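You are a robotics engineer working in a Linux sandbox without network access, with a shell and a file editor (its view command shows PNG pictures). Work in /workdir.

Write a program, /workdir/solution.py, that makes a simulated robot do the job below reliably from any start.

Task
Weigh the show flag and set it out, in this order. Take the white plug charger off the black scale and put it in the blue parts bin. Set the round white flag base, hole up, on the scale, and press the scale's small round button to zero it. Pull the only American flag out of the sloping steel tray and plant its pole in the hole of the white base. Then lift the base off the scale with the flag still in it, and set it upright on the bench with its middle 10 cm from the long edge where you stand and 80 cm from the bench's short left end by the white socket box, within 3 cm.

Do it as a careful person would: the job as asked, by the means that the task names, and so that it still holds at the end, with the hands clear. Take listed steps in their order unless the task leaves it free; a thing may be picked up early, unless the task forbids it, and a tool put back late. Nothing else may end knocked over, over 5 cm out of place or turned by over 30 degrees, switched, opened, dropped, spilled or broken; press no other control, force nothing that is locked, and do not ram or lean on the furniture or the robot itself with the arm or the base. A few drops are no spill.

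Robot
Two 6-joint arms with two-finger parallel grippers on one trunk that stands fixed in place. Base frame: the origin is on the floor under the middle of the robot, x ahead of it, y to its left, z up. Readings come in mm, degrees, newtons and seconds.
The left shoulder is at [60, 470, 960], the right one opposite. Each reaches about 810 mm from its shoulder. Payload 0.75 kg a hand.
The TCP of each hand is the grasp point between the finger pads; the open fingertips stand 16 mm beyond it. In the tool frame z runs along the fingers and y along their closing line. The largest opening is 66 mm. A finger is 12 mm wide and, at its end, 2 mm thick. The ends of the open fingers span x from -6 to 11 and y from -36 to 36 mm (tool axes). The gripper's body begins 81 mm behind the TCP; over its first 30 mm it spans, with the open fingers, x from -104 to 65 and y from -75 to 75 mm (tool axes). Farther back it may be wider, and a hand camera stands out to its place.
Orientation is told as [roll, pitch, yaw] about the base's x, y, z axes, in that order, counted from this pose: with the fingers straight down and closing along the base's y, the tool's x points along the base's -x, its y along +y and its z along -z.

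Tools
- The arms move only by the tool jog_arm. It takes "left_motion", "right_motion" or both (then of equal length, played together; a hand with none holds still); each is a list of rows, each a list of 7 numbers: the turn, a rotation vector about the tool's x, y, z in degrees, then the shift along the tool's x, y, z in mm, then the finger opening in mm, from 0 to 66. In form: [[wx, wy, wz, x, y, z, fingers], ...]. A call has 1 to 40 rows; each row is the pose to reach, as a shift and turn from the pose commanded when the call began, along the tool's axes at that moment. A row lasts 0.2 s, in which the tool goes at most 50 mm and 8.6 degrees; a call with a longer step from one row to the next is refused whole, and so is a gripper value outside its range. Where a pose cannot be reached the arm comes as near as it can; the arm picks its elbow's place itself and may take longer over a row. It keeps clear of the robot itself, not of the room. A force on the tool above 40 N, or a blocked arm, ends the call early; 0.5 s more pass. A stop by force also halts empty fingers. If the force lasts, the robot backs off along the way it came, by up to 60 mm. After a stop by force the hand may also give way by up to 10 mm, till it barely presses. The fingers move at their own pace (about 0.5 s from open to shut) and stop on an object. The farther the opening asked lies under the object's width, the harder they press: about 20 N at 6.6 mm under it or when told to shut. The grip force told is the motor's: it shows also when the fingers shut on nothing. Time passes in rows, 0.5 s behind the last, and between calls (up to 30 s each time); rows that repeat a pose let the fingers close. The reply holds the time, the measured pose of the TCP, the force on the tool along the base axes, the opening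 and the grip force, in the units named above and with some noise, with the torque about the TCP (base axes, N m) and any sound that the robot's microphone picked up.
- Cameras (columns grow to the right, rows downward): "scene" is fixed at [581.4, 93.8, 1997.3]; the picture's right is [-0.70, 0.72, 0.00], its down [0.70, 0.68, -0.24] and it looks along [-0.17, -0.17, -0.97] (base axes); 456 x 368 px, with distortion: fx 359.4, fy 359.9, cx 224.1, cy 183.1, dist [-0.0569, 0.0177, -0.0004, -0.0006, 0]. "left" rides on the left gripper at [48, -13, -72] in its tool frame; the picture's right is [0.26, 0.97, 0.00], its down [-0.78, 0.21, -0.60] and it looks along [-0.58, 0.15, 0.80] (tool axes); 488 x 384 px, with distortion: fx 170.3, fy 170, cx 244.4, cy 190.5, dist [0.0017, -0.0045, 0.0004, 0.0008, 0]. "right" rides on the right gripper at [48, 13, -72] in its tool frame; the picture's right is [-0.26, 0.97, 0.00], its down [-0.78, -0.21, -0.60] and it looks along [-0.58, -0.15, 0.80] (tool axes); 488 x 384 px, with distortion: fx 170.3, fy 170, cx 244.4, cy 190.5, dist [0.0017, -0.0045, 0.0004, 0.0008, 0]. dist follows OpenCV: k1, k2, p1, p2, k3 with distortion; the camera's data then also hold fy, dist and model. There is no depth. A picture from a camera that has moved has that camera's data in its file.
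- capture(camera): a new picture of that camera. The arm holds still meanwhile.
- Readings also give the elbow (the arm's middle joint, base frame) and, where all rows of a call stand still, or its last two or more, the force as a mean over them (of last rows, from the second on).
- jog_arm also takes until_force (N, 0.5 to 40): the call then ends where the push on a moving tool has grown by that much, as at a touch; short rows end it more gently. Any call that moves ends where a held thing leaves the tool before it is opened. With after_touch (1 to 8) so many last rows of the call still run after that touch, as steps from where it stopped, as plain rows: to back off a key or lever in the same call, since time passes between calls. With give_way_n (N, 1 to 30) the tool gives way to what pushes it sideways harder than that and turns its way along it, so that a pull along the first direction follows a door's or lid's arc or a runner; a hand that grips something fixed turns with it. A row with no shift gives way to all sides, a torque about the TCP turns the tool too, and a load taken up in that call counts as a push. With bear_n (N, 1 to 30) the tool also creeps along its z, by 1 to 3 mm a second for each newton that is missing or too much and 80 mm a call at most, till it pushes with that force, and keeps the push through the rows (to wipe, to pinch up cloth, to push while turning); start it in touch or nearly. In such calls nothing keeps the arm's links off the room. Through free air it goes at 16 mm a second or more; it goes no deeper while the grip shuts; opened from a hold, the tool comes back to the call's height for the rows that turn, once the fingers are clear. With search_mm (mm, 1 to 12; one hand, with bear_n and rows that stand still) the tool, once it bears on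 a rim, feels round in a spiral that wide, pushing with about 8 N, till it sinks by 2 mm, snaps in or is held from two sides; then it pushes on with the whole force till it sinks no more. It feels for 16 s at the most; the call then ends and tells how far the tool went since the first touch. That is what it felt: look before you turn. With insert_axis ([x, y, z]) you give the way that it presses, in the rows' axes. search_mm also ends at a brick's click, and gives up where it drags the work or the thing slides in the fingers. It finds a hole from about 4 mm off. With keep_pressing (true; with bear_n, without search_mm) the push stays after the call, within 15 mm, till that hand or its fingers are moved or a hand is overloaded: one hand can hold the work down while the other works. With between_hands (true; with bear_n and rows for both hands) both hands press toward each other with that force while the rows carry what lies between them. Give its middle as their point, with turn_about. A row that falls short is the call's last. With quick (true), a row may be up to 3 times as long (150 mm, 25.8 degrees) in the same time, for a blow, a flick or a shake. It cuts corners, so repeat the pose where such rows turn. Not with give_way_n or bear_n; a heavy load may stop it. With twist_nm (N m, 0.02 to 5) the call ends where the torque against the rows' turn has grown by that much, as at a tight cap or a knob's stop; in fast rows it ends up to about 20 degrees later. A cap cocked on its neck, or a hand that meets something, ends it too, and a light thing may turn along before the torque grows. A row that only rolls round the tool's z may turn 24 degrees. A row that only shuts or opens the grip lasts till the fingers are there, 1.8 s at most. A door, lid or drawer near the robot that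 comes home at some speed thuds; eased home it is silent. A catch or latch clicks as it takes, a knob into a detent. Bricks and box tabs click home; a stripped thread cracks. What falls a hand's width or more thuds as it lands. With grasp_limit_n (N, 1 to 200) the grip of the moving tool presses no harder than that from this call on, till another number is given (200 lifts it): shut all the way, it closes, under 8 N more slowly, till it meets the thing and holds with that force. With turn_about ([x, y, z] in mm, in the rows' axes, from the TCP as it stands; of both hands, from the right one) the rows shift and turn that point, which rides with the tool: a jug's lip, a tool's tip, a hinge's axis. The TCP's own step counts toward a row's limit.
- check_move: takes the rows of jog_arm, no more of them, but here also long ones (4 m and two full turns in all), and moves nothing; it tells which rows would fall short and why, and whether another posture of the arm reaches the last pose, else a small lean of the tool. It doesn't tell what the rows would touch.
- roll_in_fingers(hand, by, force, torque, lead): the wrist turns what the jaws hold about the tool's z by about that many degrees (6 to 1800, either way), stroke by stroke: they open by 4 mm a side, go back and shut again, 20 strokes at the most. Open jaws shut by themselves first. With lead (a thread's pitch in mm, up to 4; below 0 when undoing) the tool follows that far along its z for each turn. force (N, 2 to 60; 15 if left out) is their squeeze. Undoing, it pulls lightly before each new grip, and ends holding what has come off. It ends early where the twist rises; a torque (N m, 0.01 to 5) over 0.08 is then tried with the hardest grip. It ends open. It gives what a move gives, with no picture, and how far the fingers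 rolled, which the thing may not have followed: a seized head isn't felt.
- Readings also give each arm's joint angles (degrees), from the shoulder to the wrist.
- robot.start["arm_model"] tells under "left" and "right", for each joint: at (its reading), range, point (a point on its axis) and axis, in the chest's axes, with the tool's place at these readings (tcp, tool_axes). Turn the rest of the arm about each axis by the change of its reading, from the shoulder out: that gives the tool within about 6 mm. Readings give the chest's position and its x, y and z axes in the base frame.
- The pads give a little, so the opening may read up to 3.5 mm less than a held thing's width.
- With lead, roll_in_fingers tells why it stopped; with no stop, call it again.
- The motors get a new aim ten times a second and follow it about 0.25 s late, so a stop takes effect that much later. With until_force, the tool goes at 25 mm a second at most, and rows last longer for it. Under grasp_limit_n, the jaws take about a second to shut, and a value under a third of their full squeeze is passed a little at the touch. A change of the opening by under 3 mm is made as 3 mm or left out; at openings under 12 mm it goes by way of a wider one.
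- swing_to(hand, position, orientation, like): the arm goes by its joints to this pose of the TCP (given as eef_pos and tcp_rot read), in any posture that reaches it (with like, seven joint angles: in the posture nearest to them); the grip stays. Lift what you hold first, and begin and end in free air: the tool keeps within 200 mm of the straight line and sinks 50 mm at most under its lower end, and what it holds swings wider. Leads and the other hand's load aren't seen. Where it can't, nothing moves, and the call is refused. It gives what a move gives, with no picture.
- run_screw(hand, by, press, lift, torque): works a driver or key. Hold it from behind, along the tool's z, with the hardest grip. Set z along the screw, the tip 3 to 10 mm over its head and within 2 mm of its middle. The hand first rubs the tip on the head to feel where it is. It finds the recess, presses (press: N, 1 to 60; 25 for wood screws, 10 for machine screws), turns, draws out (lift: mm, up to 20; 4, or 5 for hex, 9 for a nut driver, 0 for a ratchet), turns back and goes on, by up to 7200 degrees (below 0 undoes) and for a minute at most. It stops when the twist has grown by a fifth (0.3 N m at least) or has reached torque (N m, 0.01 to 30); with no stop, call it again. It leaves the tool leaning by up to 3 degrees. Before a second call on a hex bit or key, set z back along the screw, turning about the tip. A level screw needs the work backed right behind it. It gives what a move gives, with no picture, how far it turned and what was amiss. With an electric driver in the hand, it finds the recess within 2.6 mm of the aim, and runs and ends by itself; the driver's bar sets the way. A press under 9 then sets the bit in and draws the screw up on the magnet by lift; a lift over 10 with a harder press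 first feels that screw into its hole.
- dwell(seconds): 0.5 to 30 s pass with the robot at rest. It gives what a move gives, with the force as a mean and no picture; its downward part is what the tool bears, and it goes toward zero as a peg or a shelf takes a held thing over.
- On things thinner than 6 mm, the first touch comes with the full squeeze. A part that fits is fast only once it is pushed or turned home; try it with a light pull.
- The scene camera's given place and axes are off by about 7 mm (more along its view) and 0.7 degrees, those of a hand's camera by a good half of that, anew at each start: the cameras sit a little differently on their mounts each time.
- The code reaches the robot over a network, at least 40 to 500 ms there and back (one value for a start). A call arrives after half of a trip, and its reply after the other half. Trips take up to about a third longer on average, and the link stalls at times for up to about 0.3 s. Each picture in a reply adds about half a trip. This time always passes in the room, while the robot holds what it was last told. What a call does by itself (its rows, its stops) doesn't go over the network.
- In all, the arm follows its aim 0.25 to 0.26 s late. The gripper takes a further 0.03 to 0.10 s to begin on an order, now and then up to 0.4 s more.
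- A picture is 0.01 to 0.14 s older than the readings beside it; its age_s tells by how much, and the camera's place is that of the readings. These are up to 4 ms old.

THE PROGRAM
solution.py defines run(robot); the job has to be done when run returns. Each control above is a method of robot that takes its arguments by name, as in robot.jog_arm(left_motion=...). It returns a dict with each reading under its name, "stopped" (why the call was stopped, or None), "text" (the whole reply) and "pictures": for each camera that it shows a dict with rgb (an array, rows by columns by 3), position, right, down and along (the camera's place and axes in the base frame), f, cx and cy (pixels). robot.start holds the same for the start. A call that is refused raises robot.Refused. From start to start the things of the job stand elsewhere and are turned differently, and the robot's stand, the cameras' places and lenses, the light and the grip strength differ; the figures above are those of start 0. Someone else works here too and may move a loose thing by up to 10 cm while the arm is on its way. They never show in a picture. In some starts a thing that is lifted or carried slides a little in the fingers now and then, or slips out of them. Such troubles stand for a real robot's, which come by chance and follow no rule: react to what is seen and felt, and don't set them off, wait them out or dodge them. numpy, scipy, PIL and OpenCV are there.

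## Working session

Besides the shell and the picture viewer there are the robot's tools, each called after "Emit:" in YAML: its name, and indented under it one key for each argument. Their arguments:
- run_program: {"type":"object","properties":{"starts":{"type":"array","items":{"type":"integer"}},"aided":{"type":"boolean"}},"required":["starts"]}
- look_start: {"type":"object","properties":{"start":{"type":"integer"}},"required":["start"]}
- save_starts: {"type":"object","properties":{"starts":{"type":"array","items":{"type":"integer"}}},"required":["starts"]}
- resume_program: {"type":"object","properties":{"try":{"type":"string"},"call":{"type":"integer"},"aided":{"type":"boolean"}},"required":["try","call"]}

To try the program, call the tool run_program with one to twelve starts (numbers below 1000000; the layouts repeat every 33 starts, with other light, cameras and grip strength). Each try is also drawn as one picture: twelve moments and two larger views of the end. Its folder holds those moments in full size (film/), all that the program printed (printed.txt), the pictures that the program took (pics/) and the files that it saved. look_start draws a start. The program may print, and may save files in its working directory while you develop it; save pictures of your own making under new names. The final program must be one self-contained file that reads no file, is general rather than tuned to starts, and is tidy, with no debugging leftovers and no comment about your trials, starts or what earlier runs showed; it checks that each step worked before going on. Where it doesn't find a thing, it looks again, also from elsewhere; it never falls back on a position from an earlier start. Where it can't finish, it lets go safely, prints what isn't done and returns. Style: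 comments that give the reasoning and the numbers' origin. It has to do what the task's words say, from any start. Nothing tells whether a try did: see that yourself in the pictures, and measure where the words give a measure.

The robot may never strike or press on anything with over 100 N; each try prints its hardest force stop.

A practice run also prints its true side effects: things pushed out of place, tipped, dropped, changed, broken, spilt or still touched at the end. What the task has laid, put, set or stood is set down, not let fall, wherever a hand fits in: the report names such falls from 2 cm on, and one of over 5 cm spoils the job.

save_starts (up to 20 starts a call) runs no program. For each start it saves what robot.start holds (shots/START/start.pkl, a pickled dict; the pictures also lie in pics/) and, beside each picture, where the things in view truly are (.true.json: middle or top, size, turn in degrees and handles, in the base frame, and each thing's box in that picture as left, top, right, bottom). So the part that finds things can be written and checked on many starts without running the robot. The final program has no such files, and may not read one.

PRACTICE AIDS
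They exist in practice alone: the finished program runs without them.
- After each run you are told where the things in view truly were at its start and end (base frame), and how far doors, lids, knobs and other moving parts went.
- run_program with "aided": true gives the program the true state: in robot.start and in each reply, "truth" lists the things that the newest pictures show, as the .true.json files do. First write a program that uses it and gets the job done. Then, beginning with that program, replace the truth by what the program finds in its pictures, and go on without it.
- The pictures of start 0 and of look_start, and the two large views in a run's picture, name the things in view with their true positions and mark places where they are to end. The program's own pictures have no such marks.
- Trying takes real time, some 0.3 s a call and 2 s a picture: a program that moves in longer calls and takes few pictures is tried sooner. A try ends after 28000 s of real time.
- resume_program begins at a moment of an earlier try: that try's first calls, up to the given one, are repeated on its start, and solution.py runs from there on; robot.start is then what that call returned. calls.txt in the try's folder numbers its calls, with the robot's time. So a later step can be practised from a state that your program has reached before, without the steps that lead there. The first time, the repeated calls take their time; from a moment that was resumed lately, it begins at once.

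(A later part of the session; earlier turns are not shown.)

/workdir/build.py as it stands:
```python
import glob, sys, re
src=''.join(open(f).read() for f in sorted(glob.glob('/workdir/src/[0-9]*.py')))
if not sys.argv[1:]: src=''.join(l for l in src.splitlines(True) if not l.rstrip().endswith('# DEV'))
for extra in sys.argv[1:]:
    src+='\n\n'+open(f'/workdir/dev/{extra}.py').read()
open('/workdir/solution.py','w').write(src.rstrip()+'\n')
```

```bash
cd /workdir && cat src/85_flag.py src/90_job.py
```

```text
# ---------------------------------------------------------------------------------------------
# Handling the flag
# ---------------------------------------------------------------------------------------------

FLAG = ("pole", "cloth")
POLE_OPENING = 30.0
# Grips are measured from the pole's foot. The low one just clears the tray. Two hands need 38 mm
# between them, and the lower one 42 for the hub.
LOW_GRIP, HIGH_GRIP, GRIP_SPACING = 55.0, 80.0, 38.0
POISE = 13.0        # with the foot this high over the hub, the holder's camera has both in its picture


def pole_grips(height):
    """Tool poses all round a pole. At this lean the hand clears the pole above, and its camera sees the foot."""
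    return HEADINGS @ backed(raised(aim(0, 55), height), 5)


def likeliest_hole(misses):
    """Where the hole most likely lies, from its seen place, once the foot has met the rim at some spots.

    Light from one side shifts the pole's image, so sightings are off by some 0.8 mm, each the same way.
    """
    spots = level_grid((-2, 2.1), (-2, 2.1), 0, 0.25).reshape(-1, 3)
    odds = np.exp(-(spots ** 2).sum(1) / (2 * 0.8 ** 2))
    for miss in misses:
        odds *= 1 - 0.5 * np.exp(-((spots - miss)[:, :2] ** 2).sum(1))
    return spots[np.argmax(odds)]


class FlagBearer(Mover):
    """Takes the flag by its bare pole, passes it from hand to hand and puts it into the base."""

    def __init__(self, robot):
        super().__init__(robot)
        self.socket = None      # the flag's pose in the tray, until it has been drawn out

    @property
    def flag(self):
        side = self.holder("pole")
        return self.arms[side].pose @ self.held[side]["pole"] if side else self.things["pole"]

    def note_flag(self, flag, side=None):
        """Notes the flag's pose: in that hand, or else standing free."""
        self.held = {hand: {} if "pole" in held else held for hand, held in self.held.items()}
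        self.things = {name: pose for name, pose in self.things.items() if name not in FLAG}
        self.things.update(dict.fromkeys(FLAG, flag))
        if side:
            self.attach(side, FLAG)

    def recover(self):
        """Before anything else a held pole is drawn out of the base; one that has slipped early is in its socket."""
        side = self.holder("pole")
        if side and self.socket is not None and self.arms[side].width < EMPTY:
            self.note_flag(self.socket)
        elif side and "base" in self.things and np.linalg.norm(self.foot[:2]) < 15 and self.foot[2] < 5:
            self.arms[side].glide(raised(self.arms[side].pose, POISE - self.foot[2]))
        super().recover()

    def grip_height(self, side):
        return pos(inverse(self.held[side]["pole"]))[2] - 5 * np.cos(np.radians(55))

    def planting_strain(self, side, tools):
        """The strain of planting and drawing back, for tool poses with the pole's foot at the base's underside."""
        space = self.space(side, ("base", *FLAG), POLE_OPENING, True)
        tools = raised(tools, HUB_HEIGHT - HOLE_DEPTH)
        return np.maximum(space.line_strain(tools, 60 * UP), space.approach_strain(tools, HOVER))

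    def grip_pole(self, side, tool, sideways, span, search):
        """Closes a hand on the pole, aiming by its own view and by one from the side."""
        arm, grip = self.arms[side], inverse(self.flag) @ tool
        arm.fingers(POLE_OPENING)
        self.travel(side, backed(tool, HOVER))
        flag, count = fit_pole([sideways, self.view(side)], self.flag, span, search, 2)
        if count < 2 or self.socket is not None and np.linalg.norm(turn_of(inverse(self.flag) @ flag)) > 3.5:
            raise Setback("the flag's pole is not to be seen")
        arm.settle(backed(flag @ grip, 25), 1.5)
        arm.settle(flag @ grip, 1.5)
        arm.fingers(0)
        if not EMPTY < arm.width < 2 * POLE_WIDTH:
            raise Setback(f"the fingers shut to {arm.width:.0f} mm, not on the pole")
        return flag

    def grip_in_socket(self):
        """Only the right hand reaches the tray. It grips high if it will have to pass the flag on."""
        self.note_flag(self.socket)
        direct = np.isfinite(self.planting_strain("right", self.things["base"] @ pole_grips(LOW_GRIP))).any()
        tools = self.flag @ pole_grips(LOW_GRIP if direct else HIGH_GRIP)
        costs = self.space("right", ("pole",), POLE_OPENING, True).approach_strain(tools, HOVER)
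        tool, span = tools[np.argmin(self.varied(costs))], (SOCKET_DEPTH + 6, CLOTH_START - 25)
        self.park("left")
        eyes = [pos(backed(tool, 99))] * 2
        for _ in range(3):
            sideways = self.look_at(["right"], pos(self.flag @ shift(70 * UP)), 70, (52, 64, 76), 20, eyes)
            if sight_pole(sideways, self.flag, span, 12):
                break
            eyes.append(sideways.eye)
        self.note_flag(self.grip_pole("right", tool, sideways, span, 12), "right")
        self.socket = self.flag

    def draw_out(self):
        """Pulls the pole from its socket in short steps, and sways a little where it sticks.

        It sits loosely but jams under a side load; a long pull would then strip the fingers up the pole.
        """
        arm, axis = self.arms["right"], self.socket[:3, 2]
        start = self.socket @ inverse(self.held["right"]["pole"])
        arm.rest()
        stalls = 0
        while (risen := (pos(arm.pose) - pos(start)) @ axis) < SOCKET_DEPTH + 3:
            if stalls > 5:
                arm.glide(start)
                self.detach("right")
                raise Setback("the flag sticks in its socket")
            sway = 1.5 * (-1) ** stalls * (stalls > 0)
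            arm.glide(shift((risen + 8 + 3 * stalls) * axis) @ start @ shift([0, sway, 0]))
            stalls = stalls + 1 if (pos(arm.pose) - pos(start)) @ axis < risen + 3 else 0
            print(' pull %.0f' % risen + '!' * stalls, end='')  # DEV
        for height in (30, 45):
            arm.glide(shift((SOCKET_DEPTH + height) * axis) @ start)
            if self.sight_foot("right"):
                self.socket = None
                return
        arm.glide(start)
        self.detach("right")
        raise Setback("the flag has not come out of its socket")

    def sight_foot(self, side):
        """Tells whether a hand's camera shows the foot of the pole it holds, and notes any slip."""
        view = self.view(side)
        flag, count = fit_pole([view], self.flag, (6, CLOTH_START - 15), 4, 2)
        height = foot_height(view, flag)
        print('   foot %d %.1f' % (count, height), end='')  # DEV
        if not (count and height > -22):
            return False
        self.note_flag(flag @ shift(height * UP), side)
        return True

    def hand_over(self, giver):
        """Passes the flag to the other hand, upright above the middle of the bench."""
        taker, height = OTHER[giver], self.grip_height(giver)
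        grips = pole_grips(height - GRIP_SPACING if height > HIGH_GRIP - 8 else height + GRIP_SPACING)
        x, y = combos([420, 480, 540], [-100, 0, 100])
        flags = (shift(np.c_[x, y, 0 * x + BENCH_TOP + 100])[:, None] @ HEADINGS[::3]).reshape(-1, 4, 4)
        holds = flags @ inverse(self.held[giver]["pole"])
        giving = self.space(giver, (), POLE_OPENING, True).approach_strain(holds, HOVER)
        space, options = self.space(taker, (), POLE_OPENING, True), []
        for k in np.flatnonzero(giving < 1):
            space.balls = arm_balls(giver, joints_for(giver, holds[k]), POLE_WIDTH, self.load(giver, ("cloth",)))
            options.append((giving[k] + space.approach_strain(flags[k] @ grips[::2], HOVER).min(), k))
        cost, best = min(options, default=(np.inf, 0))
        if not np.isfinite(cost):
            raise Setback("the hands find no place to meet")
        self.park(taker)
        self.carry(giver, holds[best])
        tools = self.flag @ grips
        tool = tools[np.argmin(self.space(taker, gap=POLE_OPENING).approach_strain(tools, HOVER))]
        self.arms[giver].rest()
        self.note_flag(self.grip_pole(taker, tool, self.view(giver), (4, height - 15), 8), taker)
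        self.arms[giver].fingers(POLE_OPENING)
        self.arms[giver].glide(backed(self.arms[giver].pose, HOVER))
        self.park(giver)

    @property
    def mouth(self):
        return pos(self.things["base"]) + HUB_HEIGHT * UP

    @property
    def foot(self):
        """The place of the pole's foot, from the middle of the hole's mouth."""
        return pos(self.flag) - self.mouth

    def foot_at(self, side, place):
        """The tool pose that holds the pole upright with its foot at such a place."""
        upright = swivel(np.degrees(np.cross(self.flag[:3, 2], UP)))
        return shift(self.mouth + place) @ upright @ shift(-pos(self.flag)) @ self.arms[side].pose

    def sight_in(self, side):
        """Refits the hub and the pole above it in the same two views, so that the cameras' errors cancel."""
        views, base = [self.view(side), self.view(OTHER[side])], self.things["base"]
        for _ in range(2):
            rays = [sight_hub(view, base) for view in views]
            if any(ray is None for ray in rays):
                return False
            # Each view tells only where the hub lies across its line of sight.
            across = np.cross(UP, rays)
            base = shift(np.linalg.solve([*across, UP], [*(across * [v.eye for v in views]).sum(1), base[2, 3]]))
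        flag, count = fit_pole(views, self.flag, (5, CLOTH_START - 15), 8, 3)
        if count < 2:
            return False
        # The holder's view is the nearer one. It shows the foot as much too high as it shows the hub.
        too_high = (views[0].eye + rays[0] - self.mouth)[2]
        rise = np.nan_to_num(foot_height(views[0], flag) - too_high)
        print('\n   sight base', (pos(base) - pos(self.things["base"]))[:2], 'foot', (pos(flag) - pos(self.flag))[:2], 'rise %.1f hi %.1f' % (rise, too_high), 'dist %.0f' % np.linalg.norm(rays[1]), 'cross %.0f' % wrap(bearing(rays[0]) - bearing(rays[1])), end='')  # DEV
        self.things["base"] = base
        self.note_flag(flag @ shift(rise * UP), side)
        return True

    def lower_foot(self, side, aside, depth, step):
        """Lowers the foot in steps, aiming anew at each, till it is that deep or stalls; tells the places passed.

        With short steps the soft arm bears lightly on the rim. Under a firm push, as for search_mm,
        the pole swings round in the fingers and shoves the base away.
        """
        track, stalls = [self.foot], 0
        # Above the rim, and at the first step, a stall is only the joints' friction.
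        while track[-1][2] > -depth and stalls < (1 if len(track) > 2 and track[-1][2] < 3 else 3):
            height = track[-1][2] - step
            self.arms[side].glide(self.foot_at(side, aside + height * UP), learn=height > 1)
            track.append(self.foot)
            stalls = stalls + 1 if track[-2][2] - track[-1][2] < 1 else 0
        print('  %.1f %.1f/%.1f>%.1f' % (*track[-min(len(track), 2)], track[-1][2]), end='')  # DEV
        return track

    def push_home(self, side, aside):
        """Lowers the pole to the hole's bottom, and sees that it stands in the hub and not beside it."""
        for step in (5, 5, 8, 12):
            if self.foot[2] > 3 - HOLE_DEPTH:
                self.lower_foot(side, aside, HOLE_DEPTH - 3, step)
                self.arms[side].rest()
        # The holder's own fingers now hide most of the pole from it, so each view counts for what it shows.
        views = [self.view(side), self.view(OTHER[side])]
        flag, _ = fit_pole(views, self.flag, (HOLE_DEPTH + 5, CLOTH_START - 15), 8, 3)
        hubs = [view.eye + ray for view in views if (ray := sight_hub(view, self.things["base"])) is not None]
        print('\n   deep', _, [apply(inverse(flag), [hub])[0] for hub in hubs])  # DEV
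        return (self.foot[2] < -HOLE_DEPTH / 2 and len(hubs) > 0
                and np.linalg.norm(apply(inverse(flag), hubs)[:, :2], axis=1).max() < 6)    # beside it, 12

    def poise_pole(self, side):
        """Holds the foot over the hole, from a side that leaves the other hand a look across the holder's."""
        arm, base = self.arms[side], self.things["base"]
        tools = base @ HEADINGS @ inverse(self.held[side]["pole"])
        alike = unit(tools[:, :2, 2]) @ unit((pos(base) - SHOULDER[OTHER[side]])[:2])
        costs = (self.planting_strain(side, tools) + alike ** 2
                 + np.linalg.norm(turn_of(inverse(arm.pose) @ tools), axis=1) / 300)
        self.park(OTHER[side])
        self.carry(side, raised(tools[np.argmin(self.varied(costs))], HUB_HEIGHT + 40))
        self.sight_foot(side)
        arm.settle(self.foot_at(side, POISE * UP), 2)
        arm.rest()

    def insert_pole(self, side):
        """Plants the held flag while the other hand watches from the side.

        The hole leaves about 1 mm of play and each move scatters by as much, so it takes a few tries.
        """
        arm = self.arms[side]
        self.poise_pole(side)
        seated = self.foot_at(side, -HOLE_DEPTH * UP)
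        way = arm_balls(side, joints_for(side, np.array([seated, backed(seated, HOVER)])), POLE_OPENING)
        eyes = [self.eye(side)] * 3
        for _ in range(3):
            self.go_look([OTHER[side]], self.mouth + POISE * UP, 70, (52, 64, 76), 20, eyes, way.reshape(-1, 4))
            self.arms[OTHER[side]].rest()
            misses = []
            while len(misses) < 9 and self.sight_in(side):
                aside = likeliest_hole(misses)
                track = self.lower_foot(side, aside, 5, 3.5)
                if self.foot[2] < -5 and self.push_home(side, aside):
                    return
                misses.append(np.mean(track[-3:][:2], 0))
                arm.glide(self.foot_at(side, POISE * UP))
                if self.foot[2] < POISE / 2:
                    arm.settle(self.foot_at(side, POISE * UP), 4)
                arm.rest()
            eyes.append(self.eye(OTHER[side]))
            self.look_for("base")
            if np.linalg.norm(self.foot[:2]) > 10:
                raise Setback("the base has been moved")
        raise Setback("the pole does not go into the hole")

    def confirm_flag(self, side):
        """Makes sure that the flag stands in the base, with more looks if the hand's own does not show it."""
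        views = [self.view(side)]
        while True:
            if not self.refit("base", views):
                self.look_for("base")
            self.note_flag(raised(shift(pos(self.things["base"])), HUB_HEIGHT - HOLE_DEPTH)
                           @ turn("z", bearing(self.flag[:3, 0])))
            if sight_pole(views[-1], self.flag, (HOLE_DEPTH + 4, 90), 7):
                return
            if len(views) == 4:
                raise Setback("the flag does not stand in the base")
            views.append(self.look_at(SIDES, pos(self.flag) + 45 * UP, 110, (45, 60), 40, [v.eye for v in views]))


# ---------------------------------------------------------------------------------------------
# The job
# ---------------------------------------------------------------------------------------------

class Job(FlagBearer):
    """The steps of the task. Each can be begun again after a setback, and ends with a check."""

    def __init__(self, robot):
        super().__init__(robot)
        self.views = []

    def survey(self):
        """Finds the bench and the things on it, and calibrates the arms on the way."""
        if self.bench is None:
            self.bench = find_bench([self.view("scene")], 25)
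        if self.bench is None:
            self.bench = find_bench([self.view(camera) for camera in ("scene", *SIDES)], 40)
        if self.bench is None:
            raise Setback("the bench is not to be seen")
        self.things = {}
        for side in ("right", "left"):
            self.park(OTHER[side])
            for pose in self.survey_poses(side, 10):
                self.travel(side, pose, 50)
                self.views.append(self.view(side))
        # The goal is measured from the bench's left end, which shows well only from high above.
        corner = [self.look_at(["left"], pos(self.bench @ shift([x, 0, 0])), 330, (0, 10, 20, 30), 400) for x in (60, 330)]
        self.park("left")
        self.views.append(self.view("scene"))
        if self.link.calibration.solve(self.views, self.bench) > 1.5:
            raise Setback("the pictures do not agree with each other")
        self.link.calibration.place(corner)
        bench = trim_bench(self.views + corner, self.bench)
        if bench is None:
            raise Setback("the bench's edges are not to be seen")
        self.bench = bench
        middle = pos(self.bench @ shift([220, -640, 0]))
        for name in APPEARANCES:
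            if not self.search(name, self.views[-21:], middle, [220, 360]):
                self.things = {}
                raise Setback(f"the {name} is not to be seen")
        self.socket = self.bench @ TRAY @ shift(-SOCKET_DEPTH * UP) @ turn("z", -151)
        self.note_flag(self.socket)

    def bin_places(self):
        x, yaw, tip = combos([-22, -10, 0, 10, 22], np.arange(0, 360, 15), [-20, 0, 20])
        poses = self.things["bin"] @ shift(np.c_[x, 0 * x, 20 + 0.4 * abs(tip)]) @ turn("z", yaw) @ turn("y", tip)
        return Destination(poses, abs(tip) / 20, 65)

    def charger_in_bin(self):
        place = self.things["bin"]
        view = self.look_at(SIDES, pos(place), 130, (0, 15))
        self.refit("bin", [view])
        area = white_area(view, apply(place, level_grid((-62, 62), (-42, 42), 25, 1)))
        print('white', area)  # DEV
        return area > 700       # its narrow side is 42 x 24 mm

    def charger_to_bin(self):
        self.watch()
        self.bring(charger_handling(), self.bin_places(), "bin")
        if not self.charger_in_bin():
            self.lost.add("charger")
            raise Setback("the charger is not in the bin")
        del self.things["charger"]

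    def pan_places(self):
        x, y = combos([-22, 0], [-22, 0, 22])
        spots = self.things["scale"] @ shift(PAN + np.c_[x, y, 0 * x])
        planting = [self.planting_strain(side, spots[:, None] @ pole_grips(LOW_GRIP)).min(1) + extra
                    for side, extra in (("right", 0), ("left", 4))]     # the left hand needs a handover
        costs = np.minimum(np.min(planting, 0), 20) + np.hypot(x, y) / 60
        return Destination((spots[:, None] @ HEADINGS).reshape(-1, 4, 4), np.repeat(costs, len(HEADINGS)), 30)

    def base_to_scale(self):
        self.watch()
        side = self.bring(base_handling(False), self.pan_places(), "scale")
        if not self.refit("base", [self.view(side)]):
            self.look_for("base")
        if np.abs(apply(inverse(self.things["scale"]), [pos(self.things["base"])])[0] - PAN).max() > 45:
            raise Setback("the base does not stand on the scale's pan")

    def shows_zero(self, side):
        """Whether the scale's display reads zero; glare may hide it, so it looks from several directions."""
        views = [self.view(side)]
        while True:
            self.refit("scale", views[-1:])
            print('zero', zero_likeness(views[-1], self.things["scale"]))  # DEV
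            if zero_likeness(views[-1], self.things["scale"]) > 0.7:        # other numbers score under 0.5
                return True
            if len(views) == 4:
                return False
            views.append(self.look_at([side], pos(self.things["scale"] @ shift(DISPLAY)), 80, size=30,
                                      unlike=[view.eye for view in views[1:]]))

    def zero_scale(self):
        """Presses the button with shut fingers, as upright as the reach allows, and harder till it works."""
        self.watch()
        azimuth, tilt, roll = combos(np.arange(0, 360, 15), [0, 15, 30, 45], [0, 90, 180, 270])
        tips = np.c_[1.5 + 5 * np.cos(np.radians(roll)) * (tilt > 0), 0 * tilt, 16 + 0 * tilt]      # the lowest corner
        tools = self.things["scale"] @ shift(BUTTON + 4 * UP) @ aim(azimuth, tilt, roll) @ shift(-tips)
        costs = np.array([self.space(side, gap=0, planning=True).line_strain(tools, 45 * UP) + tilt / 15 for side in SIDES])
        if not np.isfinite(costs).any():
            raise Setback("no hand can reach the scale's button")
        side, best = cheapest(self.varied(costs))
        side, tool = SIDES[side], tools[best]
        arm = self.arms[side]
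        self.park(OTHER[side])
        clicks = self.link.clicks
        for force in (8, 16, 28):
            arm.fingers(0)
            self.travel(side, raised(tool, 45))
            tool = self.make_sure(side, "scale") @ tool
            arm.settle(tool, 1.5)
            arm.press(force, 60)
            arm.fingers(WIDE)
            self.link.call("dwell", seconds=2)      # the display is slow
            if self.shows_zero(side):
                return
        if self.link.clicks == clicks:
            raise Setback("the scale does not go to zero")
        print("The scale's button clicked, but its display could not be read.")

    def plant_flag(self):
        self.watch()
        if self.socket is not None:
            if not self.holder("pole"):
                self.grip_in_socket()
            self.draw_out()
        side = self.holder("pole")
        if side:
            tools = self.things["base"] @ HEADINGS @ inverse(self.held[side]["pole"])
            if not np.isfinite(self.planting_strain(side, tools)).any():
                self.hand_over(side)
                side = OTHER[side]
            self.insert_pole(side)
            arm = self.arms[side]
            arm.fingers(POLE_OPENING)
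            self.detach(side)
            arm.glide(backed(arm.pose, HOVER))
        self.link.call("dwell", seconds=4)      # the scale weighs the flag with no hand on it
        self.confirm_flag(OTHER[side or "left"])

    def goal_places(self):
        """The goal and spots round it, for when something is in the way; with any heading that leaves the cloth free."""
        x, y = combos([-12, 0, 12], [-12, 0, 12])
        poses = (self.bench @ shift(GOAL + np.c_[x, y, 0 * x]))[:, None] @ HEADINGS
        costs = 3 * self.crowding(poses, ("base", *FLAG)) + np.hypot(x, y)[:, None] / 6
        return Destination(poses.reshape(-1, 4, 4), costs.ravel(), 30)

    def set_out(self):
        self.watch()
        goal = pos(self.bench @ shift(GOAL))
        if self.holder("base") or np.linalg.norm(pos(self.things["base"]) - goal) > 20:
            self.confirm_flag(self.bring(base_handling(True), self.goal_places()))
        print('goal miss', pos(self.things["base"]) - goal)  # DEV
        if np.linalg.norm(pos(self.things["base"]) - goal) > 20:     # the task allows 30; the rest is for errors
            raise Setback("the base does not stand at its goal")

    def clear_hands(self):
        """Sets down on a free spot whatever a step that failed has left in a hand, and parks the arms."""
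        for side in SIDES:
            if held := self.held[side]:
                spots = self.free_spots(held)
                if not any(self.on_scale(pos(pose)) for name, pose in self.things.items() if name in THING_BALLS):
                    spots = np.vstack([spots, apply(self.things["scale"], [PAN])])
                poses = (shift(spots)[:, None] @ HEADINGS[::3]).reshape(-1, 4, 4)
                way = charger_handling() if "charger" in held else base_handling("pole" in held)
                if way.names[0] not in held:        # a flag by itself is laid flat
                    way = replace(way, names=FLAG, width=POLE_WIDTH, release=POLE_OPENING, round=False)
                    poses = raised(poses, 22) @ aim(0, -25) @ held["pole"]
                self.set_down(side, way, Destination(poses, 3 * self.crowding(poses, way.names), 30))
        if self.bench is not None:
            for side in SIDES:
                self.park(side)

    def persist(self, step, tries=6):
        """Does a step, beginning it again after each setback; tells whether it was done in the end."""
        for self.setbacks in range(tries):
            try:
                if self.setbacks:
                    self.recover()
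                step()
                return True
            except (Setback, ValueError) as setback:        # the latter from a fit with too little to go by
                print(f"Setback: {setback}.")
        return False


def run(robot):
    job = Job(robot)
    steps = [(job.survey, "finding the things"),
             (job.charger_to_bin, "putting the charger into the bin"),
             (job.base_to_scale, "setting the base on the scale"),
             (job.zero_scale, "zeroing the scale"),
             (job.plant_flag, "planting the flag in the base"),
             (job.set_out, "setting the base with the flag at its place on the bench")]
    while steps and job.persist(steps[0][0]):
        _mark(job, steps[0][0].__name__)  # DEV
        steps.pop(0)
    if not job.persist(job.clear_hands):
        steps.append((job.clear_hands, "letting go and taking the hands clear"))
    print("Not done: " + "; ".join(words for _, words in steps) + "." if steps else "The job is done.")
```

```bash
cd /workdir && python build.py state log && cat dev/log.py dev/state.py && cat src/30_view.py
```

```text
import pickle as _pk, traceback as _tb, time as _tm
class _Logger:
    def __init__(s, robot):
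        s._r = robot; s.start = robot.start; s.Refused = robot.Refused; s.log = [('start', None, robot.start)]; s.marks=[]
    def __getattr__(s, name):
        def f(**k):
            if _JOBS: _STATES[len(s.log)-1] = _state(_JOBS[0])
            r = getattr(s._r, name)(**k); s.log.append((name, k, r))
            if r.get('stopped'): print('   [%d] STOP' % (len(s.log)-1), r['stopped'][:110])
            for line in r.get('text', '').split('\n'):
                if line.split(':')[0].replace('left', '').replace('right', '') not in ('t', '_eef_pos', '_tcp_rot', '_ft_force', '_wrist_torque', '_finger_gap', '_gripper_force', '_joint angles', '_elbow', 'chest position', 'chest axes', " joints allow a turn about the tool's z of", '') and name != 'capture':
                    if not (line.startswith(('stops so far', 'stopped in')) or 'mean' in line[:30]): print('   [%d] %s' % (len(s.log)-1, line[:200]))
            return r
        return f
_run = run
_JOBS = []
_init = Job.__init__
def _init2(self, robot): _init(self, robot); _JOBS.append(self)
Job.__init__ = _init2
def run(robot):
    np.set_printoptions(precision=2, suppress=True, linewidth=200)
    p = _Logger(robot); t0=_tm.process_time()
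    try: _run(p)
    except Exception: print(_tb.format_exc()[-900:])
    finally:
        print('calls', len(p.log)-1, 'pics', sum(n=='capture' for n,_,_ in p.log), 'cpu %.0f' % (_tm.process_time()-t0))
        _pk.dump(p.log, open('log.pkl', 'wb')); _pk.dump(_STATES, open('states.pkl', 'wb'))
def _state(job):
    return dict(err=job.link.calibration.errors.copy(), bench=job.bench, things=dict(job.things), held={s: dict(h) for s, h in job.held.items()},
                arms={s: (a.gap, a.command, a.command_known, a.lag_trim.copy()) for s, a in job.arms.items()},
                extra={k: (set(v) if isinstance(v, set) else v) for k, v in vars(job).items() if isinstance(v, (int, float, bool, str, set, tuple, np.ndarray, type(None)))})
def _restore(job, run, key):
    import pickle
    st = pickle.load(open(f'/workdir/runs/{run}/states.pkl', 'rb'))[key]
    job.link.calibration.errors = st['err']; job.bench = st['bench']; job.things = st['things']; job.held = st['held']; vars(job).update(st['extra'])
    for s, a in job.arms.items(): a.gap, a.command, a.command_known, a.lag_trim = st['arms'][s]
_STATES = {}
def _mark(job, name):
    import pickle
    n = len(job.link.robot.log) - 1
    _STATES[name] = _STATES[n] = _state(job)
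    print('== [%d] %s' % (n, name))
# ---------------------------------------------------------------------------------------------
# Pictures
# ---------------------------------------------------------------------------------------------

def read_joints(reply, side):
    """The six joint angles as the motors tell them; the reading has a dummy in third place."""
    return np.delete(np.array(reply[side + "_joint angles"], float), 2) * SENSE[side]


def read_pose(reply, side):
    """The tool's pose as the motors tell it."""
    pose = shift(reply[side + "_eef_pos"])
    pose[:3, :3] = Rotation.from_euler("xyz", reply[side + "_tcp_rot"], degrees=True).as_matrix()
    return pose @ aim(0, 0)


class View:
    """One picture with its camera's data, and which of its pixels the robot itself hides."""

    def __init__(self, camera, picture, reply):
        self.camera = camera
        self.rgb = np.asarray(picture["rgb"], np.uint8)
        self.log_rgb = np.log(self.rgb.astype(np.float32) + 8)     # in which the light's level cancels
        self.focal = np.array([picture["f"], picture.get("fy", picture["f"])], float)
        self.centre = np.array([picture["cx"], picture["cy"]], float)
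        self.distortion = np.array(picture.get("dist", np.zeros(5)), float)
        self.told_pose = shift(picture["position"])
        self.told_pose[:3, :3] = Rotation.from_matrix(
            np.array([picture["right"], picture["down"], picture["along"]], float).T).as_matrix()
        self.pose = self.told_pose
        self.joints = read_joints(reply, camera) if camera in SIDES else None
        self.free_depth = np.full(self.rgb.shape[:2], np.inf, np.float32)
        for side in SIDES:
            if side == camera:
                self._hide_fingers(read_pose(reply, side), reply[side + "_finger_gap"])
            else:
                self.hide_balls(arm_balls(side, read_joints(reply, side), reply[side + "_finger_gap"]))

    @property
    def eye(self):
        return pos(self.pose)

    def hide_balls(self, balls, margin=6):
        pixels, depths = self.project(balls[:, :3])
        for k in np.argsort(-depths):
            if depths[k] > 2 * balls[k, 3] and np.isfinite(pixels[k]).all():
                radius = self.focal[0] * (balls[k, 3] + margin) / depths[k]
                cv2.circle(self.free_depth, pixels[k].astype(int).tolist(), int(radius) + 1, float(depths[k]), -1)

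    def _hide_fingers(self, tool, gap):
        # Each row: z, the span in x and the thickness of a finger, with 3 mm for the camera's error.
        sections = ((19, (-8, 12), 5), (-42, (-14, 29), 30), (-52, (-16, 34), 30), (-80, (-20, 20), 30))
        for sense in (-1, 1):
            corners = [[x, sense * (gap / 2 + y), z] for z, xs, thick in sections for x in xs for y in (-2, thick)]
            seen = apply(inverse(self.pose) @ tool, corners)
            outline = self.centre + self.focal * seen[:, :2] / np.maximum(seen[:, 2:], 1)
            cv2.fillConvexPoly(self.free_depth, cv2.convexHull(outline.astype(np.int32)), 0.0)

    def project(self, points):
        """Pixels and depths of points; NaN pixels for what is behind or far beside the camera."""
        seen = (np.asarray(points, float) - self.eye) @ self.pose[:3, :3]
        depth = seen[..., 2]
        x, y = (seen[..., k] / np.maximum(depth, 1e-3) for k in (0, 1))
        r2 = np.where((depth > 5) & (x * x + y * y < 4), x * x + y * y, np.nan)
        k1, k2, p1, p2, k3 = self.distortion
        radial = 1 + r2 * (k1 + r2 * (k2 + r2 * k3))
        bent = np.stack([x * radial + 2 * p1 * x * y + p2 * (r2 + 2 * x * x),
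                         y * radial + p1 * (r2 + 2 * y * y) + 2 * p2 * x * y], -1)
        return self.centre + self.focal * bent, depth

    def sample(self, image, pixels, outside=np.nan):
        """The image's values at pixels (a two-dimensional array of them)."""
        places = np.nan_to_num(pixels, nan=-9).astype(np.float32)
        return cv2.remap(image, places, None, cv2.INTER_LINEAR, borderValue=(outside,) * 4)

    def sees(self, points):
        """Which points lie in the picture and are not hidden by the robot."""
        pixels, depth = self.project(points)
        column, row = np.moveaxis(np.nan_to_num(pixels, nan=-9).round().astype(int), -1, 0)
        height, width = self.free_depth.shape
        inside = (column > 1) & (column < width - 2) & (row > 1) & (row < height - 2)
        return inside & (depth < self.free_depth[row * inside, column * inside])

    def look_up(self, points):
        """The log colours at a two-dimensional array of points; NaN where they are not seen."""
        colours = self.sample(self.log_rgb, self.project(points)[0])
        colours[~self.sees(points)] = np.nan
        return colours

    def bearings(self, points):
        """Unit vectors toward points, in the camera's own axes."""
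        return unit((points - self.eye) @ self.pose[:3, :3])


def level_grid(x, y, z, step):
    """The points of a level rectangle; looked up in a view they give a picture as from above."""
    xs, ys = np.meshgrid(np.arange(x[0], x[1], step), np.arange(y[0], y[1], step), indexing="ij")
    return np.stack([xs, ys, np.full_like(xs, z)], -1)


def lightness(log_rgb):
    return log_rgb.mean(-1)


def brightness(log_rgb):
    """Unlike lightness, it leaves a blurred edge where it is."""
    return np.exp(log_rgb).mean(-1) / 90


def blueness(log_rgb):
    return log_rgb[..., 2] - log_rgb[..., 0]


def yellowness(log_rgb):
    """High for the flag's wooden pole, but not for its red stripes."""
    return log_rgb[..., 1] - log_rgb[..., 2]


def find_bench(views, play):
    """The pose of the bench's near left corner, or None; play is how far the views may be off.

    Its sides show as a step from the brown top to white edging and, but for the near side where
    the frame may show, on to blue floor. The bench stands square to the robot.
    """
    step = 2.5
    grid = level_grid((150, 1350), (-1300, 1150), BENCH_TOP, step)
    colours = np.array([view.look_up(grid) for view in views])
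    light, blue = lightness(colours), blueness(colours)
    sides = []
    for axis, inward in ((1, 1), (1, -1), (2, -1), (2, 1)):         # near, far, left, right
        def inside(image, distance):
            return np.roll(image, -inward * round(distance / step), axis)
        edging = np.minimum(inside(light, 2.5) - inside(light, 10), inside(light, 2.5) - inside(light, -5) + 0.3)
        floor = inside(blue, -5) - inside(blue, 10)
        brown = np.abs(inside(blue, 10) - inside(blue, 30)) + np.abs(inside(light, 10) - inside(light, 30)) < 0.25
        line = np.nan_to_num(np.clip(edging / 0.4, 0, 1) + np.clip(floor / 0.5 - 0.2, 0, 1)) * brown
        sides.append(np.cumsum(line.max(0), 2 - axis) * step)
    deep, long = np.round(BENCH_SIZE / step).astype(int)
    i, j = np.meshgrid(np.arange(grid.shape[0] - deep), np.arange(long, grid.shape[1]), indexing="ij")
    near = sides[0][i, j] - sides[0][i, j - long * 2 // 3]          # the tray hides the rest
    far = sides[1][i + deep, j] - sides[1][i + deep, j - long]
    left = sides[2][i + deep, j] - sides[2][i, j]
    right = sides[3][i + deep, j - long] - sides[3][i + deep * 2 // 5, j - long]
    # The near and left sides set the corner; their opposites need to fit only within the play.
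    size = 2 * round(play / step) + 1
    far, right = (0.6 * maximum_filter(side, size) + 0.1 * side for side in (far, right))
    best = np.unravel_index(np.argmax(near + far + left + right), i.shape)
    if min(near[best] + far[best], left[best] + right[best]) < 100:
        return None
    return shift(grid[i[best], j[best]])
```

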